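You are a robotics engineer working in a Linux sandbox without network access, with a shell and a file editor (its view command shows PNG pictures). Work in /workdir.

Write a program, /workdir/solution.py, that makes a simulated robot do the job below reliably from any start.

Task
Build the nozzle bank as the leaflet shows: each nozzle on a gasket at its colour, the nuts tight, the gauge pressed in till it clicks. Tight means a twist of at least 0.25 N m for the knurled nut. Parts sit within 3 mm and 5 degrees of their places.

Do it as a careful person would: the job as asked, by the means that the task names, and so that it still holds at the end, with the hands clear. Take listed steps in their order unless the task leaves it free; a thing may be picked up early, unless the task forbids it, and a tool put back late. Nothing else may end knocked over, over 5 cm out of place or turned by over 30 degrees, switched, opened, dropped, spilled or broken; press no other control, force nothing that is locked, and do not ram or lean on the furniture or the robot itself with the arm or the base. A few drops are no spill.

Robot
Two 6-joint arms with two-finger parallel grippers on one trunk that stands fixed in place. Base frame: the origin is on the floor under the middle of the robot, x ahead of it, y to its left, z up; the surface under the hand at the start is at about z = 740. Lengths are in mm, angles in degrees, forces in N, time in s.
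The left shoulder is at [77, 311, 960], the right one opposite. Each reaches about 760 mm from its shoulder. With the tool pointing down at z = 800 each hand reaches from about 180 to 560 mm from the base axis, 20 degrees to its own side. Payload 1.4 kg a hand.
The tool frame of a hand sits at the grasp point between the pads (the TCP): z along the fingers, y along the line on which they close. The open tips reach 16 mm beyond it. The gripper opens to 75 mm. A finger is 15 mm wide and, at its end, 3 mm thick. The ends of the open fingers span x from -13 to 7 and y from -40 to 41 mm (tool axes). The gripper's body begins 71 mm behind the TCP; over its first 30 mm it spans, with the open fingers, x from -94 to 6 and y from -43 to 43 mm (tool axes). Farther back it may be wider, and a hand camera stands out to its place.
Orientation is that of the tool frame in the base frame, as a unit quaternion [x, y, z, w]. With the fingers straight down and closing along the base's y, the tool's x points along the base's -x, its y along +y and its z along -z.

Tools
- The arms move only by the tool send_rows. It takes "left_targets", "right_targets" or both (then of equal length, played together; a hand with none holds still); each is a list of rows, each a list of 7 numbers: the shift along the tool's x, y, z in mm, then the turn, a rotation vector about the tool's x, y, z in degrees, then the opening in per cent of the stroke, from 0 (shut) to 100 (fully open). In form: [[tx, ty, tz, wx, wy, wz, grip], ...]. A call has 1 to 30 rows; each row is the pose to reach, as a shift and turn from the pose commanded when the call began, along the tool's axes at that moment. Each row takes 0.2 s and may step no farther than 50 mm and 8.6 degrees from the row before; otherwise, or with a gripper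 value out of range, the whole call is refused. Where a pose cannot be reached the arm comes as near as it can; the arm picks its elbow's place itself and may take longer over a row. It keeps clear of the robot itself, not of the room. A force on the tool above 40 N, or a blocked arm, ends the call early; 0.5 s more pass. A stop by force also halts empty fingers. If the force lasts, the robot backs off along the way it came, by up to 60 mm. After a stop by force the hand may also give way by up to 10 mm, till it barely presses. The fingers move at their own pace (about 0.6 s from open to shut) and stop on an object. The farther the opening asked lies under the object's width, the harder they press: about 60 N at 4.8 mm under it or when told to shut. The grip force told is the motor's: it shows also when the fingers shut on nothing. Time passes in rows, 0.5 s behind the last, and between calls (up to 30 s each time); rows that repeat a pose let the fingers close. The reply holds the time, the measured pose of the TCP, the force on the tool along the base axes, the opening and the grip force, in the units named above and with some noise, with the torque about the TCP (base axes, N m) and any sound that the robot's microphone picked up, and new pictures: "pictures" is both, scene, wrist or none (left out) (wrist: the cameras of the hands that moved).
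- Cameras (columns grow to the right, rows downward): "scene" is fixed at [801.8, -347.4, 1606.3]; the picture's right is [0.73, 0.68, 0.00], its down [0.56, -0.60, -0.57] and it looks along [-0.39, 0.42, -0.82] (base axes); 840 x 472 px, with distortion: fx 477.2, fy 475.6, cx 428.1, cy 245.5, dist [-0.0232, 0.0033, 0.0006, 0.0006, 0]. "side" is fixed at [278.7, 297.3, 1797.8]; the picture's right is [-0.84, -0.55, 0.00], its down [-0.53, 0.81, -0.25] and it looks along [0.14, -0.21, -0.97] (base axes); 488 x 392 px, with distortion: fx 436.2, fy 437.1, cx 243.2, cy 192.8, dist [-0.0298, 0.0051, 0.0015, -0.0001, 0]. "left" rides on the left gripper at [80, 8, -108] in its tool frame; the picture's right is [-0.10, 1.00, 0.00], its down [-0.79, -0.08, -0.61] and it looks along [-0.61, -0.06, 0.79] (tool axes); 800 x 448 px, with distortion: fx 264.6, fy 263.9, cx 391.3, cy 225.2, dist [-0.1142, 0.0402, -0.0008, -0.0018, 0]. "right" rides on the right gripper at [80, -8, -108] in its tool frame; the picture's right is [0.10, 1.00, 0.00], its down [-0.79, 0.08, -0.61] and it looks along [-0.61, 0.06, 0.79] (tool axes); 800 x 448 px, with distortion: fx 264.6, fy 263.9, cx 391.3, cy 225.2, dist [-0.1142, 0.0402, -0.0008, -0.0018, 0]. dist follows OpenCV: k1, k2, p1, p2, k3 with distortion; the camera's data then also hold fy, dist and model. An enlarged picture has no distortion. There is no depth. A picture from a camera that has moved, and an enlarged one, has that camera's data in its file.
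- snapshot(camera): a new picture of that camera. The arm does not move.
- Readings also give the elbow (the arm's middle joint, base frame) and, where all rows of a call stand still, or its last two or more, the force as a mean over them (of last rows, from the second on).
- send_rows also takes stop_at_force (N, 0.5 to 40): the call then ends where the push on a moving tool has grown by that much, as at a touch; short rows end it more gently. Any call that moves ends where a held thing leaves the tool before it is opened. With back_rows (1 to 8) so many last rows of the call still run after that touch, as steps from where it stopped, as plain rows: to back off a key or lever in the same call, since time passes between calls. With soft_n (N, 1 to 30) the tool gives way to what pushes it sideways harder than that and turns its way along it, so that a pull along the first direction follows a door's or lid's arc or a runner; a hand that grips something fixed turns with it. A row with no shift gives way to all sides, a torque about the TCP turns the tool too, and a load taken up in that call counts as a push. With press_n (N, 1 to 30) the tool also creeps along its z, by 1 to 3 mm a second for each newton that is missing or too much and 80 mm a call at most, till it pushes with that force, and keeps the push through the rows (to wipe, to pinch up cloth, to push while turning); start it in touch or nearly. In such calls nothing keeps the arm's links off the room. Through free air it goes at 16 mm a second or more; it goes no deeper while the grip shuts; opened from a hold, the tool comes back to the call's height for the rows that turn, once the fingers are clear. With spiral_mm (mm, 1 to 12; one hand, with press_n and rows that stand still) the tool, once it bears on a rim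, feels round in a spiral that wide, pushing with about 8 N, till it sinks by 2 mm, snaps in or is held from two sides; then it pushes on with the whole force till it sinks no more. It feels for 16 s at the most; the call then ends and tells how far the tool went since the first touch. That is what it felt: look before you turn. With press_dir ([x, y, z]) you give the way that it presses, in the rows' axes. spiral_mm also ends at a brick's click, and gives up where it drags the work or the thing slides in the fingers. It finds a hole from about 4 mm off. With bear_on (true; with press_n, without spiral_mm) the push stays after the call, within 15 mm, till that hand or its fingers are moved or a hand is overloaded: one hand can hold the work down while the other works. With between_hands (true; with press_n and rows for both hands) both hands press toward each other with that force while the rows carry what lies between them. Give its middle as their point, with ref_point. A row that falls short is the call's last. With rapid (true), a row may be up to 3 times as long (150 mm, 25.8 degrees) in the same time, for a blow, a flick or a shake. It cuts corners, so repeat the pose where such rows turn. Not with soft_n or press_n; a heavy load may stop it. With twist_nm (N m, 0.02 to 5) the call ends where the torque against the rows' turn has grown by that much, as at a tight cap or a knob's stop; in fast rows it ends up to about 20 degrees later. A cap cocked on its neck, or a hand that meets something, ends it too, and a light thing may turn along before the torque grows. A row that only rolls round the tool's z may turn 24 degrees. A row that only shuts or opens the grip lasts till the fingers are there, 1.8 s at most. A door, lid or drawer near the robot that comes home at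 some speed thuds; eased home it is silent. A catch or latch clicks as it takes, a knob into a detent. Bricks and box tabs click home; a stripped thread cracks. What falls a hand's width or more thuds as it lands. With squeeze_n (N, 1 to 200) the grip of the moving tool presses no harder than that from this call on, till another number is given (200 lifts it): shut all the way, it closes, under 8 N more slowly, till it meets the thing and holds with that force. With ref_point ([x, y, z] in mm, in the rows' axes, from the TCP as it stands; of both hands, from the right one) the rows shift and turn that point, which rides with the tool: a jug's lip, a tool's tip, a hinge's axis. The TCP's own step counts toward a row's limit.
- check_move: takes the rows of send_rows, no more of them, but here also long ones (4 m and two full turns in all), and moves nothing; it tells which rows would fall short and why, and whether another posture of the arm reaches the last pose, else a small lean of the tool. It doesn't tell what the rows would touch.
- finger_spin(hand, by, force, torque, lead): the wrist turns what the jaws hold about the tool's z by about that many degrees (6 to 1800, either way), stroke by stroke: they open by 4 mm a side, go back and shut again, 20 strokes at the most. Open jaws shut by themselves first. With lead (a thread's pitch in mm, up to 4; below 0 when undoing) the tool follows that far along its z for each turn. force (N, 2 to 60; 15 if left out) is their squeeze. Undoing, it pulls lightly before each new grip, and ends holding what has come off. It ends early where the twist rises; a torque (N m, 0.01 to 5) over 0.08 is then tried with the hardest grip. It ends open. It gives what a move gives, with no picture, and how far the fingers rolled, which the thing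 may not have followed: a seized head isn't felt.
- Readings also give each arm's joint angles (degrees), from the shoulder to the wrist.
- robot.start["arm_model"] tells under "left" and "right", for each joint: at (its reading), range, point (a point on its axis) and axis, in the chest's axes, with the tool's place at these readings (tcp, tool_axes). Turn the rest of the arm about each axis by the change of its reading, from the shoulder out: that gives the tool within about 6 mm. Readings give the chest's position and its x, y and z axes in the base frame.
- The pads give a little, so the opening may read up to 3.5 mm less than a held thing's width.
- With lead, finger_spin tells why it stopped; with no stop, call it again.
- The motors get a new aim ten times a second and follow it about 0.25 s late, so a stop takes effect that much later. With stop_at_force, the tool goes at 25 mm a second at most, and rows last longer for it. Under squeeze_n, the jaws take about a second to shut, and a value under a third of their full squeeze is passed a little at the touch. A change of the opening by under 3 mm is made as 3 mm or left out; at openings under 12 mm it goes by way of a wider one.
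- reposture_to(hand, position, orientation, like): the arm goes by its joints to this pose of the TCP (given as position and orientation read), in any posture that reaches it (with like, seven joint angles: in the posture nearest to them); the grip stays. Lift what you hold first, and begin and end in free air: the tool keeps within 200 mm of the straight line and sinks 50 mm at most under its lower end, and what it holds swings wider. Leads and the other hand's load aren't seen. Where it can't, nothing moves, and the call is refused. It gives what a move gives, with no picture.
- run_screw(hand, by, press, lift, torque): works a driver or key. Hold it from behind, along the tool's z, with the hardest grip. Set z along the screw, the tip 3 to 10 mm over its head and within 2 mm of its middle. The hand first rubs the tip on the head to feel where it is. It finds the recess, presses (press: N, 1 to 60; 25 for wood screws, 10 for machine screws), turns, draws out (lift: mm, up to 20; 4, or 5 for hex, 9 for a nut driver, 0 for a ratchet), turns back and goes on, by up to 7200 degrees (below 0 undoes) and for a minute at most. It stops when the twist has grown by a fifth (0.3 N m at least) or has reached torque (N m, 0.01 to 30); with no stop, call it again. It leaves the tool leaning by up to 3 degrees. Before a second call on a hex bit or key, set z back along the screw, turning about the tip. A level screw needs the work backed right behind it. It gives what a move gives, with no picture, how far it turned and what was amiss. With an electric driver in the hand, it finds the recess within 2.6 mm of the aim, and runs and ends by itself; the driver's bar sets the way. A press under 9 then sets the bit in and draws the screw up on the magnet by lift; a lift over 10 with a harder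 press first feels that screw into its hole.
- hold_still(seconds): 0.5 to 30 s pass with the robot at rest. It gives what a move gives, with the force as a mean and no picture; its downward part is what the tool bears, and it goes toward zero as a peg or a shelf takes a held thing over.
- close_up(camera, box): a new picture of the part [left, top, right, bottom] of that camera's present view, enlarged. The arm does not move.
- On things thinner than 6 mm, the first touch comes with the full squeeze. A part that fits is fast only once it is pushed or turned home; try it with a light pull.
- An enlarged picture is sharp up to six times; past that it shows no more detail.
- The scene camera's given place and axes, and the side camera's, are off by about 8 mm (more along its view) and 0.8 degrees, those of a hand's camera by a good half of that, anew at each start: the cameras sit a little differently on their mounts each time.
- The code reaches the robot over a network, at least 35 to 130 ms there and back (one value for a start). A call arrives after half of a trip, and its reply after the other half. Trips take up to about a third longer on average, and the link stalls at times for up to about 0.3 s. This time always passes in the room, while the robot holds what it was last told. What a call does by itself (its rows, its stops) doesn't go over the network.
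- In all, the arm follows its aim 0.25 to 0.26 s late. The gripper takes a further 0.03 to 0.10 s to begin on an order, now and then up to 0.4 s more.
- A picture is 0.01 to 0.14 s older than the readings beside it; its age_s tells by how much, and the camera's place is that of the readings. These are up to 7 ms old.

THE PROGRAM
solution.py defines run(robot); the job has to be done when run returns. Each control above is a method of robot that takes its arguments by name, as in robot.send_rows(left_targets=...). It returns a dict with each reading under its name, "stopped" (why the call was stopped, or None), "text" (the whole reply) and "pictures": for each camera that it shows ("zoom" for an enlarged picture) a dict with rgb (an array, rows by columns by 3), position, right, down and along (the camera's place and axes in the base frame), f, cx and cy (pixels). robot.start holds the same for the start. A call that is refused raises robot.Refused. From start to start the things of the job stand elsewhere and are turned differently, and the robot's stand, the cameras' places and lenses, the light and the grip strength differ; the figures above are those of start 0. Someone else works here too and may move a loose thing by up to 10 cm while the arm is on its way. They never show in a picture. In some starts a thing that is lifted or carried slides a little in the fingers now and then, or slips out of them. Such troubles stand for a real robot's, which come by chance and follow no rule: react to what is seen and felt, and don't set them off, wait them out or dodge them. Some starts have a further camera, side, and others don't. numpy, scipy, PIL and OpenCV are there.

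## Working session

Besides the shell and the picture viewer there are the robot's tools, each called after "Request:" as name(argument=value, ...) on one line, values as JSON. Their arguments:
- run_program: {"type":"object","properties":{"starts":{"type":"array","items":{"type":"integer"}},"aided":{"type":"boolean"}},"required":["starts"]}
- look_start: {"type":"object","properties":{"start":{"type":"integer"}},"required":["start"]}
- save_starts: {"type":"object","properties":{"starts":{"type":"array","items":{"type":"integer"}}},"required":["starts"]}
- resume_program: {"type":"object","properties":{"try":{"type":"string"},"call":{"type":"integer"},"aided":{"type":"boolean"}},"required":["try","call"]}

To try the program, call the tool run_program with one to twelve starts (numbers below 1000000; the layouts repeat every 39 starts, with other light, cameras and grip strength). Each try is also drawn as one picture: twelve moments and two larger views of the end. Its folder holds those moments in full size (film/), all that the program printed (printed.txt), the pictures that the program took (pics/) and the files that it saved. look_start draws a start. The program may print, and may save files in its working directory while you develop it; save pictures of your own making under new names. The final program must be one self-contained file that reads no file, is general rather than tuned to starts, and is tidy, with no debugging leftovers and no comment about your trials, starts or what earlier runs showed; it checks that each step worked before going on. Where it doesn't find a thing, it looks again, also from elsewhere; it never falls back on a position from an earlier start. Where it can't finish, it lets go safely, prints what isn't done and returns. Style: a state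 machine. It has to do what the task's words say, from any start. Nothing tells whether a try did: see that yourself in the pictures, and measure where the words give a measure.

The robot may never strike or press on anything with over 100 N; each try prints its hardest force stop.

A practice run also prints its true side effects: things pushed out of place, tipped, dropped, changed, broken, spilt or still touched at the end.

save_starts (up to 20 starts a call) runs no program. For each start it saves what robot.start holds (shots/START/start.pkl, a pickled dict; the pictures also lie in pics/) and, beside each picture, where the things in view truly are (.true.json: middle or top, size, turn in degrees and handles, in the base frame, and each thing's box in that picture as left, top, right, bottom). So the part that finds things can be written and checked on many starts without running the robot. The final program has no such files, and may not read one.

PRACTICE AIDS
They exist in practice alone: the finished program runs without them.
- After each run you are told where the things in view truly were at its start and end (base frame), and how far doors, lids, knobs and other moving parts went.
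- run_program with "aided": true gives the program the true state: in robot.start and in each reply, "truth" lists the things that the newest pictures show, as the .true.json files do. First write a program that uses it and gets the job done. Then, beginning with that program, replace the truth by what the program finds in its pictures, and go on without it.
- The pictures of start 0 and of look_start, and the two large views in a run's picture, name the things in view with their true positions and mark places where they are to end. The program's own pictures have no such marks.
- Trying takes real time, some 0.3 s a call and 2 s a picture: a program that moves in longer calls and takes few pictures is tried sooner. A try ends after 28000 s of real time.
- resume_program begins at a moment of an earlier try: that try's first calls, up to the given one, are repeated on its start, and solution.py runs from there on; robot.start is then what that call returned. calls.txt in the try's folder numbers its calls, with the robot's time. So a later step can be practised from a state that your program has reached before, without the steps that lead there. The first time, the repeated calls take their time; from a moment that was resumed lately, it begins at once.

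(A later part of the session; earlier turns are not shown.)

```bash
cd /workdir; cat src/d_arm.py src/e_world.py
```

```text
# ---------------------------------------------------------------------------- arms

JOINTS = [0, 1, 3, 4, 5, 6]
STIFFNESS = np.radians([80, 80, 80, 10, 10, 10])         # N m per degree
FRICTION = np.array([0.35, 0.75, 0.65, 0.55, 0.45, 0.4])  # degrees that a joint trails its aim
BACKLASH = np.array([0.15, 0, 0, 0, 0.08, 0.05])          # half the play behind the motor
# Deviations to expect: base, camera, joint zeros, sag per N m, backlash.
ERROR_SPREAD = np.r_[15, 15, 8, 1, 1, 1.5, 6, 6, 6, 1, 1, 2, [2] * 6, 0, 0.1, 0.15, 0.6, 0.8, 0, 0.4 * BACKLASH]


Shot = namedtuple("Shot", "picture q play opening")


class Chain:
    """The joints of an arm as its motors see them. Takes one posture or a stack."""

    def __init__(self, model, chest):
        self.zero = np.array(model["at"])[JOINTS]
        self.low, self.high = np.array(model["range"])[JOINTS].T
        self.points = np.array(model["point"])[JOINTS] + chest
        self.axes = unit(np.array(model["axis"])[JOINTS])
        self.tool = Pose(np.array(model["tcp"]) + chest, turn(turn_vector(np.array(model["tool_axes"]).T)))

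    def forward(self, q):
        """The tool's pose, and the place and axis of each joint."""
        turns = turn(self.axes * (q - self.zero)[..., None])
        shifts = self.points - apply(turns, self.points)
        rotation, shift, points, axes = np.eye(3), np.zeros(3), [], []
        for k in range(6):
            shift, rotation = shift + apply(rotation, shifts[..., k, :]), rotation @ turns[..., k, :, :]
            points.append(shift + rotation @ self.points[k])
            axes.append(rotation @ self.axes[k])
        return Pose(shift, rotation) @ self.tool, np.stack(points, -2), np.stack(axes, -2)

    def pose(self, q):
        return self.forward(q)[0]

    def jacobian(self, q):
        """The tool's pose, and its step for one degree of each joint."""
        pose, points, axes = self.forward(q)
        shifts = np.radians(np.cross(axes, pose.p[..., None, :] - points))
        return pose, transposed(np.concatenate([shifts, axes], -1))

    def solve(self, goal, q, margin=3.0):
        """The posture for a tool pose, searched from q, and whether it gets there."""
        weights = np.array([1, 1, 1, 3, 3, 3])
        for _ in range(25):
            pose, jacobian = self.jacobian(q)
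            error, jacobian = goal.minus(pose) * weights, jacobian * weights[:, None]
            if norm(error).max() < 0.02:
                break
            normal = transposed(jacobian) @ jacobian + 0.02 * np.eye(6)
            step = np.linalg.solve(normal, transposed(jacobian) @ error[..., None])[..., 0]
            step /= np.maximum(1, abs(step).max(-1, keepdims=True) / 20)
            q = np.clip(q + step, self.low + margin, self.high - margin)
        return q, norm(error) < 0.3

    def torques(self, q, load):
        """What the joints bear of the arm's own weight and of a load on the tool, in N m."""
        pose, points, axes = self.forward(q)
        joint = np.moveaxis(points, -2, 0)
        weights = [(13, (joint[1] + joint[2]) / 2, 2), (10, (joint[2] + joint[3]) / 2, 3), (4.5, joint[4], 4),
                   (3.5, joint[5], 5), (7, pose.p + pose.R @ [-44, 0, -100], 6), (load, pose.p, 6)]
        return sum((np.cross(place[..., None, :] - points, -Z * weight) * axes).sum(-1) * (np.arange(6) < bearers)
                   for weight, place, bearers in weights) / 1000


class Arm:
    """One arm: where its hand truly is, and how to get it somewhere in spite of soft joints."""

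    def __init__(self, robot, name):
        self.robot, self.name, self.side = robot, name, 1 if name == "left" else -1
        self.chain = Chain(robot.start["arm_model"][name], np.array(robot.start["chest position"]))
        self.base = self.chain.points[0]
        along, right = unit([-0.6092, -0.0603 * self.side, 0.7908]), unit([-0.0985 * self.side, 0.9951, 0])
        lens_axes = turn(turn_vector(np.array([right, np.cross(along, right), along]).T))
        self.design_mount = self.mount = Pose([80, 8 * self.side, -108], lens_axes)
        self.errors, self.sightings = np.zeros(len(ERROR_SPREAD)), []
        self.friction, self.trim, self.play = FRICTION.copy(), np.zeros(6), np.zeros(6)
        self.grip, self.load, self.held, self.heard = 100.0, 0.0, None, ""
        self.q = self.posture_in(robot.start)
        self.take(robot.start)
        self.aim = self.q.copy()

    # Readings.

    def posture_in(self, reply):
        """The joint angles, sharpened by the tool pose, which is read more finely."""
        q = np.array(reply[f"{self.name}_joint angles"])[JOINTS]
        read = Pose(reply[f"{self.name}_position"], Rotation.from_quat(reply[f"{self.name}_orientation"]).as_matrix())
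        pose, jacobian = self.chain.jacobian(q)
        return q + np.linalg.lstsq(np.vstack([jacobian, np.eye(6)]), np.r_[read.minus(pose), np.zeros(6)], None)[0]

    def take(self, reply, passed=()):
        """Takes a reply in; passed are the postures on the way, which the backlash remembers."""
        for q in [*passed, self.posture_in(reply)]:
            self.play = np.clip(self.play - (q - self.q) / np.maximum(self.backlash, 0.01), -1, 1)
            self.q = q
        self.reply, self.opening = reply, reply[f"{self.name}_grip_width"]
        self.heard += reply.get("heard") or ""

    # The calibrated model. Link angles are those behind the backlash.

    @property
    def backlash(self):
        return BACKLASH + self.errors[24:]

    @property
    def links(self):
        return self.q + self.play * self.backlash

    def bends(self, links, errors):
        return errors[12:18] + errors[18:24] * self.chain.torques(links, self.load)

    def ends(self, errors):
        """The true base against the believed one, and the true camera in the believed tool."""
        return Pose().moved(errors[:6], self.base), self.design_mount.moved(errors[6:12])

    def camera_at(self, links, errors):
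        base, camera = self.ends(errors)
        return base @ self.chain.pose(links + self.bends(links, errors)) @ camera

    def tool_at(self, links):
        return self.camera_at(links, self.errors) @ self.mount.inverse()

    @property
    def tool(self):
        return self.tool_at(self.links)

    def solve(self, tools, near=None):
        """Link angles for true tool poses, and which of them are in reach."""
        base, camera = self.ends(self.errors)
        goal = base.inverse() @ tools @ self.mount @ camera.inverse()
        if near is None:
            outward = azimuth(goal.p + goal.R @ [-44, 0, -180] - self.base)
            roll = np.clip(wrap(azimuth(goal.R[..., 1]) - 90 - outward), -100, 100)
            near = np.stack(np.broadcast_arrays(-outward, 35, 90, 40, 90, roll), -1)
        bent, reached = self.chain.solve(goal, near, margin=0)
        links = bent - self.bends(bent, self.errors)
        links = bent - self.bends(links, self.errors)
        inside = (links > self.chain.low + [2, 2, 8, 2, 2, 2]) & (links < self.chain.high - [2, 2, 25, 2, 2, 2])
        return links, reached & inside.all(-1)

    def strain(self, links):
        """A cost that grows as a posture nears the joints' limits or the end of the reach."""
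        spare = np.minimum(links - self.chain.low, self.chain.high - [0, 0, 23, 0, 0, 0] - links)
        return ((1 - spare / [15, 15, 25, 15, 15, 25]).clip(0) ** 2).sum(-1)

    def clears_itself(self, links, opening):
        """Whether the robot, going by its own readings, finds the hand clear of its beam."""
        hand = hand_shape(round(opening))
        return BEAM.distance(self.chain.pose(links)(np.vstack([hand.body, hand.fingers]))).min(-1) > 5

    def calibrate(self, shot, camera, information):
        """Adds the camera pose measured in a shot and fits the arm's errors to all so far."""
        self.sightings.append((shot.q, shot.play, camera.p, camera.R, information))
        q, play, places, axes, information = map(np.array, zip(*self.sightings))
        covariance = np.linalg.inv(information + 1e-3 * np.eye(6)) + np.diag([0.25] * 3 + [0.006] * 3)
        whitening = transposed(np.linalg.cholesky(np.linalg.inv(covariance)))

        def misfit(shares):
            errors = shares * ERROR_SPREAD
            cameras = self.camera_at(q + play * (BACKLASH + errors[24:]), errors)
            return np.r_[apply(whitening, Pose(places, axes).minus(cameras)).ravel(), shares]

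        start = self.errors / np.maximum(ERROR_SPREAD, 1e-9)
        self.errors = least_squares(misfit, start, loss="soft_l1", f_scale=2, max_nfev=15).x * ERROR_SPREAD

    # Pictures.

    def shoot(self):
        """A new picture, with the readings that go with it."""
        self.send(self.aim[None], pictures="wrist")
        self.shot = Shot(self.reply["pictures"][self.name], self.q, self.play, self.opening)
        return self.shot

    def view_of(self, shot):
        tool = self.tool_at(shot.q + shot.play * self.backlash)
        return View.of(shot.picture, tool @ self.mount, [(hand_shape(round(shot.opening)), tool)])

    def look(self):
        return self.view_of(self.shoot())

    def zoom(self, points):
        """An enlarged picture of the part of the last view that holds these points."""
        view = self.view_of(self.shot)
        pixels, size = view.project(points), view.image.size
        half = size * np.clip(((pixels.max(0) - pixels.min(0)) / size).max() / 2, 0.09, 0.49)
        middle = np.clip((pixels.max(0) + pixels.min(0)) / 2, half + 1, size - half - 1)
        box = [int(edge) for edge in (*(middle - half), *(middle + half))]
        return self.view_of(self.shot._replace(picture=self.robot.close_up(camera=self.name, box=box)["pictures"]["zoom"]))

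    def find_mount(self, shots):
        """Where the camera sits on the gripper, from the outlines of the fingers."""
        sights = [Sight(View.of(s.picture, self.design_mount), hand_shape(round(s.opening, 1))) for s in shots]
        spread, pivot = np.array([5, 5, 5, 0.5, 0.5, 0.5]), self.design_mount.p
        starts = [Matcher([sight], pivot).search([Pose()], spread, 600, 1)[0][0] for sight in sights[:4]]
        fit = best_of(Matcher(sights, pivot).refine(start, Pose(), spread, (5, 4, 3, 2, 2, 2)) for start in starts)
        self.mount = fit.pose.inverse() @ self.design_mount
        return fit.score

    # Moves.

    def aims_for(self, path, push):
        """What to tell the motors so that the links take this path and push with that force."""
        way = np.clip(np.diff(np.vstack([self.links, path]), axis=0) / 0.06, -1, 1)
        lead = way * (self.friction + self.backlash) - (1 - abs(way)) * self.play * self.backlash
        jacobian = self.chain.jacobian(path)[1]
        torques = np.degrees(apply(transposed(jacobian[:, :3]), push + self.load * Z)) / 1000
        return path + lead + self.trim + torques / STIFFNESS, way[-1]

    def follow(self, path, push=np.zeros(3), hold=1, learn=False, **options):
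        """Takes the links along a path, one row of it at a time."""
        path = np.array(path)
        aims, way = self.aims_for(path, push)
        self.send(np.vstack([aims, *[aims[-1:]] * hold]), path[:-1], **options)
        if learn:
            miss = np.clip(path[-1] - self.links, -1.5, 1.5) * (abs(way) == 1)
            self.trim += 0.35 * miss
            self.friction = np.clip(self.friction + 0.12 * miss * way, 0.4 * FRICTION, 2 * FRICTION)

    def send(self, aims, passed=(), **options):
        rows = [self.aim]
        for aim in np.clip(aims, self.chain.low + 0.3, self.chain.high - 0.3):
            step = self.chain.pose(aim).minus(self.chain.pose(rows[-1]))
            count = int(max(norm(step[:3]) / 42, norm(step[3:]) / 7.2)) + 1
            rows += list(np.linspace(rows[-1], aim, count + 1)[1:])
        for first in range(1, len(rows), 30):
            batch, last = np.array(rows[first:first + 30]), first + 30 >= len(rows)
            steps = (self.chain.pose(self.aim).inverse() @ self.chain.pose(batch)).minus(Pose())
            targets = np.c_[steps, np.full(len(batch), self.grip)].tolist()
            reply = self.robot.send_rows(**{f"{self.name}_targets": targets}, **(options if last else {}))
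            self.take(reply, passed if last else ())
            self.aim = batch[-1]
            if reply["stopped"] or "out of reach" in reply["text"]:
                self.aim = self.q.copy()
                raise Setback(f"the {self.name} arm was stopped: {reply['stopped'] or 'out of reach'}")

    def straight(self, goal, pace, start=None):
        """Link angles along the straight way to a tool pose, pace mm apart."""
        start = self.links if start is None else start
        here = self.tool_at(start)
        step = goal.minus(here)
        count = int(max(norm(step[:3]) / pace, norm(step[3:]) / 4)) + 1
        shares = np.arange(1, count + 1)[:, None] / count
        path, reached = self.solve(here.moved(shares * step), np.tile(start, (count, 1)))
        if not reached.all():
            raise Setback(f"the {self.name} arm does not reach that far")
        return path

    def slide(self, goal, pace=8, **options):
        self.follow(self.straight(goal, pace), **options)

    def settle(self, goal, back, tolerance, point):
        """Brings a point of the tool over its goal, by the same short approach again and again.

        Small steps only make the joints stick and jump, but an approach repeats well.
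        """
        for attempt in range(9):
            behind = self.straight(goal.shifted(back), 15)
            swerve = behind[-1] - [0.7, 0, 0, 0, 1.2, 1.2]
            self.follow([*behind[:-1], swerve, swerve, *self.straight(goal, 7, behind[-1])])
            miss = goal(point) - self.tool(point)
            if norm(miss * [1, 1, 0.4]) < tolerance + 0.1 * attempt:
                return
            step = np.r_[miss, 0.4 * goal.minus(self.tool)[3:]]
            jacobian = self.chain.jacobian(self.q)[1]
            gain = max(0.8 - 0.2 * attempt, 0.35)
            self.trim += gain * np.linalg.solve(jacobian.T @ jacobian + 0.02 * np.eye(6), jacobian.T @ step)

    def set_opening(self, opening, **options):
        self.grip = float(np.clip(opening / 0.75, 0, 100))
        self.send(np.tile(self.aim, (3, 1)), **options)

    def back_off(self, distance):
        """Raises the hand, then tells the motors anew where to be."""
        up = self.chain.pose(self.q).R.T @ unit(Z - self.tool.axis)
        rows = [[*(up * step), 0, 0, 0, self.grip] for step in np.linspace(0, distance, 9)[1:]]
        self.take(self.robot.send_rows(**{f"{self.name}_targets": rows + rows[-1:]}))
        aim = self.aims_for(self.links[None], np.zeros(3))[0][0]
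        pose = self.chain.pose(aim)
        self.aim = self.q.copy()
        self.take(self.robot.reposture_to(hand=self.name, position=pose.p.tolist(), like=np.insert(aim, 2, 0).tolist(),
                                          orientation=Rotation.from_matrix(pose.R).as_quat().tolist()))
        self.aim = aim


# ---------------------------------------------------------------------------- world

TALLEST_PART = 42


class Thing:
    def __init__(self, name, shape, pose=None):
        self.name, self.shape, self.pose = name, shape, pose
        self.in_hand = None   # its pose in the tool frame while it is held
        self.port = None      # where on the block it has been seen to sit
        self.fast = False     # screwed tight or clicked in

    @property
    def middle(self):
        return self.pose(self.shape.middle)


class World:
    """What is known of the bench, and how much room it leaves a hand."""

    def __init__(self, board):
        self.board = Thing("board", BOARD, board)
        self.fixtures = [Thing("beam", BEAM, Pose()),
                         Thing("leaflet", LEAFLET, board @ Pose([175, 0, -8], about(Y, 18)))]
        self.block = Thing("block", BLOCK)
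        self.gaskets = [Thing("gasket", GASKET) for _ in PORT_X]
        self.nozzles = [Thing(f"{colour} nozzle", shape) for colour, shape in NOZZLES.items()]
        self.nuts = [Thing("nut", NUT) for _ in PORT_X]
        self.gauge = Thing("gauge", GAUGE)
        self.parts = [*self.gaskets, *self.nozzles, *self.nuts, self.gauge]

    def things(self, without=()):
        everything = [self.board, self.block, *self.parts]
        return [t for t in everything if t.pose is not None and not t.in_hand and t not in without]

    def loose(self):
        return [part for part in self.things([self.board, self.block]) if not part.port]

    def place_block(self, pose):
        """Notes a new pose of the block, and of all that sits on it."""
        for part in self.parts:
            if part.port:
                part.pose = pose @ self.block.pose.inverse() @ part.pose
        self.block.pose = pose

    def covers(self, without=()):
        return [(t.shape, t.pose) for t in self.things([self.board, *without]) + self.fixtures[:1]]

    def ground(self, points, rim=0.0):
        """The height of the table or board under these points."""
        local = self.board.pose.inverse()(points)
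        return np.where((abs(local[..., :2]) < BoardShape.HALF[:2] + rim).all(-1), BOARD_Z, TABLE_Z)

    def grounded(self, shape, pose):
        """The pose, raised or lowered till the shape just touches the ground."""
        hull = pose(shape.hull)
        return pose.shifted((self.ground(hull) - hull[:, 2]).max() * Z)

    def rest(self, shape, spot, tilt=0, towards=0):
        """A part at rest with its middle over a spot and its top tilted in a direction."""
        axes = about(Z, towards) @ about(Y, tilt)
        return self.grounded(shape, Pose(spot - axes @ shape.middle, axes))

    def on_edge(self, shape, spot):
        return self.ground(spot, shape.reach + 4) != self.ground(spot, -shape.reach - 4)

    def perches(self, shape, spot):
        """Other ways for a part to stand about a spot: on a post, in the holder, or half on the board."""
        places = {GASKET: BoardShape.POSTS, GAUGE: [BoardShape.HOLDER]}.get(shape, [])
        poses = [self.board.pose @ Pose(place) for place in places]
        poses = [pose for pose in poses if norm((pose.p - spot)[:2]) < 20]
        if self.on_edge(shape, spot):
            local = self.board.pose.inverse()(spot)
            side = np.argmax((abs(local) - BoardShape.HALF)[:2])
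            outward = azimuth(self.board.pose.R[:, side] * local[side])
            poses += [self.rest(shape, spot, 18, outward), self.rest(shape, spot, 18, outward + 180)]
            poses += [Pose(np.r_[spot[:2], z]) for z in (TABLE_Z, BOARD_Z)]
        return poses

    def at_rest(self, shape, pose):
        """The plain way of resting that a fitted pose stands for, if any."""
        middle = pose(shape.middle)
        tilt = min(shape.rests, key=lambda rest: abs(rest - pose.tilt))
        ways = [self.rest(shape, middle, tilt, azimuth(pose.axis)), *self.perches(shape, middle)]
        ways = [way.shifted((middle - way(shape.middle)) * [1, 1, 0]) for way in ways]
        gaps = [norm(way(shape.middle) - middle) / 3.5 + angle(way.axis, pose.axis) / 9 for way in ways]
        way = ways[np.argmin(gaps)]
        return way if min(gaps) < 1.3 and abs(way.tilt - tilt) < 1 else None

    def room(self, points, things):
        """For each set of points, its least distance to the things, up to 30 mm."""
        room = np.full(points.shape[:-1], 30.0)
        for thing in things:
            near = norm(points - thing.middle) < thing.shape.reach + 30
            if near.any():
                room[near] = np.minimum(room[near], thing.shape.distance(thing.pose.inverse()(points[near])))
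        return room.min(-1)

    def way_down(self, thing, pose):
        """How far a thing can sink from a pose till it meets the ground or something on it."""
        hull = pose(thing.shape.hull)
        depths = np.arange(0, max((hull[:, 2] - self.ground(hull)).min(), 0) + 1, 1.0)
        blocked = self.room(hull - depths[:, None, None] * Z, self.things([thing])) < 0
        return depths[np.argmax(blocked)] if blocked.any() else depths[-1]

    def way_out(self, part):
        """How far a part must rise to be clear of what it is stuck on."""
        tops = [other.pose(other.shape.hull)[:, 2].max() for other in self.things([part, self.board, self.block])
                if norm((other.middle - part.middle)[:2]) < 12]
        return max([22] + [top + 12 - part.pose.p[2] for top in tops])

    def clearance(self, tools, opening, taken=None, load=(), give=0.0):
        """The spare room of a hand at these poses, beyond what it needs to be safe.

        The fingers and the points of their load may come close to the ground and to the thing
        that is being taken. They may be stopped by something under them, as far as they give.
        """
        hand = hand_shape(round(opening))
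        body, tips = tools(hand.body), tools(np.vstack([hand.fingers, *load])) + give * Z
        return np.min([self.room(body, self.things() + self.fixtures) - 7, body[..., 2].min(-1) - TABLE_Z - 7,
                       self.room(tips, self.things([self.board, taken]) + self.fixtures) - 2.5], 0)

    def lifted(self, arm, links, height):
        """A posture above this one, drawn in or leaned as far as the reach demands."""
        tool = arm.tool_at(links)
        outward = unit((tool.p - arm.base) * [1, 1, 0])
        options = grid([0, 30, 60, 100, 150], [0, 8, 16, 28, 40])
        options = options[np.argsort(options @ [1, 3.1])]
        steps = np.c_[max(0, height - tool.p[2]) * Z - options[:, :1] * outward, options[:, 1:] * np.cross(outward, Z)]
        steps = np.vstack([steps + np.r_[away * X, 0, 0, 0] for away in (0, 40, 80, 130)])
        tools = tool.moved(steps)
        postures, reached = arm.solve(tools, np.tile(links, (len(steps), 1)))
        reached &= self.room(tools(hand_shape(75).body), self.fixtures) > 15
        return postures[reached][0] if reached.any() else links

    def travel(self, arm, goal):
        """Takes the arm to a posture by the lowest way that clears everything."""
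        for height in (0, 835, 865, 905, 955):
            stops = [arm.links, *(self.lifted(arm, q, height) for q in (arm.links, goal) if height), goal]
            path = []
            for a, b in zip(stops, stops[1:]):
                step = arm.tool_at(b).minus(arm.tool_at(a))
                count = int(max(norm(step[:3]) / 30, norm(step[3:]) / 5, abs(b - a).max() / 7)) + 1
                path += list(np.linspace(a, b, count + 1)[1:])
            if self.way_is_roomy(arm, np.array([arm.links, *path])):
                return arm.follow(path, learn=True)
        raise Setback(f"there is no free way for the {arm.name} arm")

    def way_is_roomy(self, arm, path):
        """Whether a quick move keeps well clear, or near its ends as clear as it is there."""
        tools = arm.tool_at(np.vstack([*np.linspace(path[:-1], path[1:], 3, endpoint=False, axis=1), path[-1]]))
        load = [arm.held.in_hand(arm.held.shape.hull)] if arm.held else []
        lowest = tools(np.vstack([hand_shape(round(arm.opening)).fingers, *load]))[..., 2].min(1)
        room = np.minimum(self.clearance(tools, arm.opening, None, load), lowest - BOARD_Z - TALLEST_PART)
        from_ends = [min(room[end], 0) - 1 + 0.15 * norm(tools.p - tools.p[end]) for end in (0, -1)]
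        return (room >= np.minimum(12, np.minimum(*from_ends))).all()
```

```bash
cd /workdir; cat src/f_search.py src/g_plan.py
```

```text
# ---------------------------------------------------------------------------- finding things

FOUND = 0.42


class Search:
    """Finds the block and the loose parts in a set of views."""

    CELL = 3.0

    def __init__(self, world, views):
        self.world, self.views = world, views
        x, y, _ = world.board.pose.p
        self.xs, self.ys = x + np.arange(-400, 180, self.CELL), y + np.arange(-590, 590, self.CELL)

    def fused(self, z, measure):
        """A map of the bench at a height: some measure of the pictures, averaged over the views."""
        points = grid(self.xs, self.ys, [z]).reshape(len(self.xs), len(self.ys), 3)
        total, weights = 0, 0.05
        for view in self.views:
            image, shown = view.plan(self.xs, self.ys, z)
            sight = view.camera.p - points
            weight = shown * (400 * view.focal[0] * sight[..., 2] / norm(sight) ** 3) ** 2
            total, weights = total + weight * measure(image, shown), weights + weight
        return total / weights

    def sights(self, shape, pose, without=(), count=3):
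        """The sights that show a place best."""
        middle, covers = pose(shape.middle), self.world.covers(without)
        hull = pose(shape.hull[::1 + len(shape.hull) // 40])
        merits = [view.shows(hull, covers).mean() ** 2 * view.scale(middle)
                  * np.clip(angle(view.camera.p - middle, Z), 15, 35) for view in self.views]
        chosen = [self.views[k] for k in np.argsort(merits)[::-1][:count] if merits[k] > 0.15 * max(merits) > 0]
        return [Sight(view if shape is BLOCK else view.crop(middle, 52), shape, covers) for view in chosen]

    def beam(self):
        """The robot's own beam, whose front the hands come close to."""
        sights = [Sight(view, BEAM) for view in self.views if view.camera.p[0] > 190]
        sights = [sight for sight in sights if sight.outline(Pose())[2] > 0.2]
        fit = Matcher(sights).find([Pose()], [12, 0, 1, 0, 0, 0.7]) if sights else Fit(None)
        if fit.score > 0.35:
            self.world.fixtures[0].pose = fit.pose

    def block(self):
        """The block, by the row of its four coloured labels."""
        maps = self.fused(BOARD_Z + 32, lambda image, _: np.array([image.colours[c] for c in PORT_X]))
        maps = [cv2.GaussianBlur(m, (0, 0), 2.5) ** 0.5 for m in maps]
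        guesses = []
        for yaw in range(0, 360, 4):
            offsets = np.array([[x, -24, 0] for x in PORT_X.values()]) @ about(Z, yaw).T / self.CELL
            votes = sum(np.roll(m, -offset[:2].round().astype(int), (0, 1)) for m, offset in zip(maps, offsets))
            i, j = np.unravel_index(votes.argmax(), votes.shape)
            guesses.append((votes[i, j], level(self.xs[i], self.ys[j], 0, yaw)))
        guess = self.world.grounded(BLOCK, max(guesses, key=lambda g: g[0])[1])
        sights = self.sights(BLOCK, guess, [self.world.block], 4)
        return Matcher(sights).find([guess], [6, 6, 3, 1.5, 1.5, 2.5], 1200) if sights else Fit(guess)

    def standing_out(self, image, shown):
        """Where a flattened picture shows neither bare table nor bare board."""
        lab = cv2.cvtColor(image.rgb, cv2.COLOR_RGB2Lab)
        points = grid(self.xs, self.ys, [0]).reshape(*shown.shape, 3)
        on_board = self.world.ground(points) > TABLE_Z
        grounds = [np.median(lab[shown & area], 0) for area in (on_board, ~on_board) if (shown & area).sum() > 200]
        gaps = [norm((lab.astype(np.float32) - g) * [0.14, 1, 1]) for g in [cv2.medianBlur(lab, 23), *grounds]]
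        return ramp(np.min(gaps, 0), 3, 9)

    def spots(self):
        """Places where something stands or lies, the clearest first."""
        strength = cv2.GaussianBlur(self.fused(754, self.standing_out), (0, 0), 2.2)
        peaks = np.argwhere((strength > 0.22) & (strength == cv2.dilate(strength, np.ones((9, 9)))))
        peaks = peaks[np.argsort(-strength[tuple(peaks.T)])]
        spots = np.c_[self.xs[peaks[:, 0]], self.ys[peaks[:, 1]], np.full(len(peaks), 754.0)]
        if self.world.block.pose is not None:
            spots = spots[self.world.room(spots[:, None], [self.world.block]) > 6]
        return spots[:40]

    def part(self, shape, spot, fallen):
        """The best fit of a part about a spot: standing, or with fallen in any other rest."""
        tilts = shape.rests[1:] if fallen else shape.rests[:1]
        guesses = [self.world.rest(shape, spot, tilt, towards) for tilt in tilts
                   for towards in range(0, 360 if tilt % 180 else 1, 30)]
        sights = self.sights(shape, guesses[0]) if guesses else []
        if not sights or not self.has_colours(sights):
            return Fit(None)
        guesses += [] if fallen else self.world.perches(shape, spot)
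        lean = 9 if self.world.on_edge(shape, spot) else 1.5
        return Matcher(sights).find(guesses, [6, 6, 0.3 * lean + 0.7, lean, lean, 12 if fallen else 0], 300)

    @staticmethod
    def has_colours(sights):
        """Whether the close views hold enough of the shape's chief colour to be worth a fit."""
        colour = next(iter(sights[0].shape.patches))
        return max(sight.view.image.colours[colour].mean() for sight in sights) > 0.006

    def parts(self, missing):
        """Gives the missing parts the poses that fit best, each spot to one part."""
        spots = self.spots()
        for fallen in (False, True):
            shapes = {part.shape: None for part in missing if part.pose is None}
            free = [spot for spot in spots if not self.taken(spot)]
            fits = [(self.part(shape, spot, fallen), shape) for spot in free for shape in shapes]
            for fit, shape in sorted(fits, key=lambda pair: -pair[0].score):
                takers = [part for part in missing if part.pose is None and part.shape is shape]
                if fit.score > FOUND and fit.shown > 0.6 and takers and not self.taken(fit.pose(shape.middle)):
                    takers[0].pose = self.world.at_rest(shape, fit.pose) or fit.pose

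    def taken(self, spot):
        return any(norm((part.middle - spot)[:2]) < 19 for part in self.world.parts if part.pose is not None)


# ---------------------------------------------------------------------------- planning

class Grip:
    """How a round thing is taken: across its width, at a height, with that point of the pads."""

    def __init__(self, width, height, pad, squeeze, above, give=0, place=(0, 0)):
        self.width, self.squeeze, self.opening = width, squeeze, width + 13
        self.point, self.pad = np.array([*place, height]), np.array([pad[0], 0, pad[1]])
        self.above = above   # how far back the fingertips are clear of its top
        self.give = give     # how much sooner they may meet what it lies on

    def in_hand(self, lean, spin=0.0):
        """The thing in the tool frame; lean is the tool's tilt when the thing stands upright."""
        return Pose(self.pad, transposed(tool_axes(spin, lean))) @ Pose(-self.point)


GRIPS = {GASKET: Grip(29, 2, (1.5, 11), 5, 9, 6.5), NUT: Grip(40.6, 15.5, (0.5, 9.5), 25, 16),
         GAUGE: Grip(41, 29.5, (0.5, 9.5), 200, 18), BLOCK: Grip(32.5, 43.5, (1, 10.5), 200, 15, 0, (PORT_X["blue"], PORT_Y)),
         **{shape: Grip(20, 30, (0.5, 9.5), 20, 21) for shape in NOZZLES.values()}}
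LOOK_BACK = 45   # how far back along the fingers a hand stands to look at its work


class Seat:
    """A part's place on the block, by three heights of its underside.

    At entry it meets its guide, under caught it can only go on, and at height it is home.
    """

    HEIGHTS = {GASKET: (SPIGOT_TOP, 58.5, BOSS_TOP), NUT: (96, 53, 47.5), GAUGE: (SOCKET_TOP, 46, 38)}

    def __init__(self, port, shape):
        self.port, self.x = port, PORT_X.get(port, SOCKET_X)
        self.entry, self.caught, self.height = self.HEIGHTS.get(shape, (SPIGOT_TOP, 57, 53.7))

    def pose(self, block, height=None):
        return block.pose @ Pose([self.x, PORT_Y, self.height if height is None else height])


class Holds:
    """The ways for an arm to have its fingers round a thing at a pose, each with a cost."""

    def __init__(self, world, arm, thing, pose, rise=22, leans=range(-180, 180, 6)):
        self.world, self.arm, self.thing, grip = world, arm, thing, GRIPS[thing.shape]
        if thing.shape is not BLOCK:
            pose = Pose(pose.p, about(Z, azimuth(pose.axis)) @ about(Y, pose.tilt))
        leans, spins = grid(leans, range(0, 360, 10)).T
        tools = pose @ grip.in_hand(leans, spins).inverse()
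        wrist = tools.p + tools.R @ [-44, 0, -180] - arm.base
        roll = wrap(azimuth(tools.R[..., 1]) - 90 - azimuth(wrist))
        keep = (tools.tilt > 117) & (abs(tools.R[:, 2, 1]) < 0.42) & (abs(roll) < 125) & (norm(wrist) < 620)
        self.leans, self.spins, self.tools = leans[keep], spins[keep], tools[keep]
        self.costs, self.links = np.zeros(keep.sum()), np.zeros((keep.sum(), 6))
        self.demand(lambda tools: tools)
        self.demand(lambda tools: tools.shifted(rise * Z))
        self.demand(lambda tools: tools.shifted(-LOOK_BACK * tools.axis))
        if len(self):
            lowest = self.tools(hand_shape(round(grip.width)).fingers)
            sunk = (world.ground(lowest) - lowest[..., 2]).max(1)
            self.costs += (180 - self.tools.tilt) / 25 + 3 * abs(self.tools.R[:, 2, 1]) + sunk.clip(0)
            self.keep(sunk < 4.5)

    def __len__(self):
        return len(self.costs)

    def keep(self, chosen):
        for name in ("leans", "spins", "tools", "costs", "links"):
            setattr(self, name, getattr(self, name)[chosen])

    def demand(self, moved):
        """Keeps the holds for which the arm reaches the moved tool poses with room to spare."""
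        grip = GRIPS[self.thing.shape]
        if len(self):
            room = self.world.clearance(moved(self.tools), grip.opening, self.thing, give=grip.give)
            self.costs += np.clip(1 - room / 10, 0, 1) ** 2
            self.keep(room > 0)
        if len(self):
            self.links, reached = self.arm.solve(moved(self.tools), self.links if self.links.any() else None)
            self.costs += self.arm.strain(self.links)
            self.keep(reached & self.arm.clears_itself(self.links, grip.opening))


class Transfer:
    """One pick and place: the arm, the tool at both ends, and the seat if it ends on the block."""

    def __init__(self, takes, k, puts, n, cost, seat):
        self.arm, self.take, self.put, self.cost, self.seat = takes.arm, takes.tools[k], puts.tools[n], cost, seat


class Planner:
    def __init__(self, world, arms):
        self.world, self.arms = world, arms

    def holds(self, part, pose, rise=22):
        """For each arm, its holds on the part if that stood at the pose."""
        home, part.pose = part.pose, pose
        found = [Holds(self.world, arm, part, pose, rise) for arm in self.arms]
        part.pose = home
        return found

    def holds_at(self, part, seat):
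        """The holds at a seat. Those that look across the block, not along it, cost less."""
        block = self.world.block
        found = self.holds(part, seat.pose(block), seat.entry - seat.height + 20)
        for holds in found:
            holds.costs += abs(holds.tools.R[..., 0] @ block.pose.R[:, 0])
        return found

    @staticmethod
    def pair(takes, puts, slack, seat=None):
        """The cheapest transfer whose leans at both ends differ by no more than the slack."""
        found = []
        for a, b in zip(takes, puts):
            gaps = abs(wrap(a.leans[:, None] - b.leans))
            costs = np.where(gaps <= slack, a.costs[:, None] + b.costs + gaps / 4, np.inf)
            if np.isfinite(costs).any():
                k, n = np.unravel_index(costs.argmin(), costs.shape)
                found.append(Transfer(a, k, b, n, costs[k, n], seat))
        return min(found, key=lambda transfer: transfer.cost, default=None)

    def free_spots(self, part, avoid=()):
        """Open, level places in easy reach and well apart, the best first."""
        spots = grid(np.arange(290, 521, 15), np.arange(-480, 481, 15), [755])
        others = [t for t in self.world.things([part, self.world.board]) + list(avoid)]
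        stands = self.world.board.pose([*BoardShape.POSTS, BoardShape.HOLDER])
        gaps = [t.shape.distance(t.pose.inverse()(spots)) - 15 * (t.shape is BLOCK) for t in others]
        gaps = np.min(gaps + [norm(spots - stand) - 13 for stand in stands], 0)
        reach = np.min([norm((spots - arm.base)[:, :2]) for arm in self.arms], 0)
        level_ground = self.world.ground(spots, 38) == self.world.ground(spots, -30)
        costs = 3 * (90 - gaps).clip(0) + 2 * (abs(reach - 350) - 50).clip(0) + 0.4 * norm(spots - part.middle)
        chosen = []
        for k in np.argsort(costs):
            if gaps[k] > 45 and level_ground[k] and all(norm(spots[k] - spot) > 75 for spot in chosen):
                chosen.append(spots[k])
        return chosen[:12]

    def next_transfer(self, part, seat, avoid=()):
        """Brings the part to its seat, or to a better stand first; with no seat, out of the way."""
        takes = self.holds(part, part.pose)
        if not any(map(len, takes)):
            return None
        goal = self.holds_at(part, seat) if seat else None
        direct = self.pair(takes, goal, 0, seat) if seat else None
        if direct and direct.cost < 9:
            return direct
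        slack = 0 if part.shape is GAUGE else 13
        spots, stands = self.free_spots(part, avoid), []
        for spot in spots:
            stands.append(self.holds(part, self.world.rest(part.shape, spot)))
            first = self.pair(takes, stands[-1], slack)
            second = self.pair(stands[-1], goal, 0) if seat else first
            if first and second and (not direct or max(first.cost, second.cost) < direct.cost - 1.5):
                return first
        if direct or part.pose.tilt < 30:
            return direct
        for spot, tilt, towards in product(spots[:4], part.shape.rests[1:], range(0, 360, 45)):
            lying = self.holds(part, self.world.rest(part.shape, spot, tilt, towards))
            first = self.pair(takes, lying, 13)
            if first and (not seat or any(self.pair(lying, stand, slack) for stand in stands)):
                return first
        return None

    def spin(self, nut):
        """The best stroke for a nut on its port: the arm, the tool at its start, and its angle."""
        strokes = []
        for arm in self.arms:
            holds = Holds(self.world, arm, nut, Pose(nut.pose.p - 3 * Z), leans=[0])
            holds.keep(abs(holds.links[:, 5]) < 108)
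            holds.keep(np.argsort(-wrap(holds.tools.yaw - 180 - azimuth(nut.pose.p - arm.base))))
            for run in np.split(np.arange(len(holds)), 1 + np.flatnonzero(abs(wrap(np.diff(holds.spins))) > 11)):
                if len(run) > 4:
                    span = 10 * (len(run) - 1)
                    strokes.append((span / (3 + holds.costs[run].mean()), arm, holds.tools[run[0]], span))
        return max(strokes, key=lambda stroke: stroke[0])[1:] if strokes else None

    def lookout(self, port):
        """The arm and the tool pose that show a port best."""
        holds = self.holds_at(Thing("nut", NUT), Seat(port, NUT))
        found = self.pair(holds, holds, 0)
        return found and (found.arm, found.take.shifted(-LOOK_BACK * found.take.axis))

    def put_away(self, arm):
        """A tool pose at which the arm can stand or lay what it holds on the bench."""
        part = arm.held
        lean = azimuth(part.in_hand.axis[[2, 0]] * [-1, 1])
        for tilt, spot in product(part.shape.rests, self.free_spots(part)):
            for towards in range(0, 360 if tilt % 180 else 1, 90):
                holds = Holds(self.world, arm, part, self.world.rest(part.shape, spot, tilt, towards), leans=[lean])
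                if len(holds):
                    return holds.tools[holds.costs.argmin()]
        return None

    # The block.

    def in_reach(self, poses, spare=0):
        """How hard these poses of the block are to work at; infinite where a nut cannot be spun."""
        ports = poses([[x, PORT_Y, 0] for x in (*PORT_X.values(), SOCKET_X)])
        reach = np.array([norm((ports - arm.base)[..., :2]) for arm in self.arms])
        near_beam = ports[..., 0] - self.world.fixtures[0].middle[0]
        fine = (reach.min(0)[..., :4].max(-1) < 465 - spare) & (near_beam.min(-1) > 85 + spare)
        costs = (reach - 500).clip(0).sum((0, -1)) / 120 + (140 - near_beam).clip(0).sum(-1) / 70
        return np.where(fine, costs, np.inf)

    def block_is_handy(self):
        pose = self.world.block.pose
        return pose.tilt < 2 and np.isfinite(self.in_reach(pose))

    def stations(self):
        """Places for the block on the table before the board, the best first, with the parts in the way."""
        block, parts = self.world.block, self.world.loose()
        quarter = 90 * np.sign(block.pose.yaw)
        x, y, yaw = grid(np.arange(260, 400, 8), np.arange(-140, 141, 14), quarter + np.arange(-32, 33, 8)).T
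        poses = Pose(np.c_[x, y, np.full(len(x), TABLE_Z)], about(Z, yaw))
        corners = self.world.board.pose.inverse()(poses(grid([-163, 184], [-32, 32], [0])))[..., 0]
        costs = self.in_reach(poses, 12) + abs(wrap(yaw - block.pose.yaw)) / 40
        costs[(corners.max(1) > -BoardShape.HALF[0] - 14) | (corners.min(1) < TABLE_FRONT + 15)] = np.inf
        gaps = BLOCK.distance(poses.inverse()([p.middle for p in parts])) - [p.shape.reach for p in parts]
        weights = np.array([9 if p.shape is GAUGE else 4 for p in parts])
        costs += (np.where(gaps < 16, 1, 0.4 * (1 - gaps / 45).clip(0)) * weights).sum(1)
        return [(poses[k], [p for p, gap in zip(parts, gaps[k]) if gap < 16])
                for k in np.argsort(costs)[:25] if np.isfinite(costs[k])]

    def carry_height(self, station):
        """How high the block's underside must be on its way to a station."""
        start, hull = self.world.block.pose, BLOCK.hull[BLOCK.hull[:, 2] < 8]
        way = start.moved(np.linspace(0, 1, 16)[:, None] * station.minus(start))(hull).reshape(-1, 3)
        below = [p for p in self.world.loose() if norm((way - p.middle)[:, :2]).min() < p.shape.reach + 45]
        return max([BOARD_Z + 20] + [p.pose(p.shape.hull)[:, 2].max() for p in below]) + 28

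    def block_transfer(self, station):
        block, height, found = self.world.block, self.carry_height(station), []
        move = station @ block.pose.inverse()
        for arm in self.arms:
            holds = Holds(self.world, arm, block, block.pose, 4, range(0, 63, 4))
            holds.costs += (45 - holds.links[:, 2]).clip(0) / 12 + 2.5 * np.cos(np.radians(holds.spins)) ** 2
            holds.demand(lambda tools: (move @ tools).shifted((height - TABLE_Z) * Z))
            holds.demand(lambda tools: move @ tools)
            if len(holds):
                k = holds.costs.argmin()
                found.append(Transfer(holds, k, holds, k, holds.costs[k], None))
                found[-1].put = move @ holds.tools[k]
        return min(found, key=lambda transfer: transfer.cost, default=None)
```

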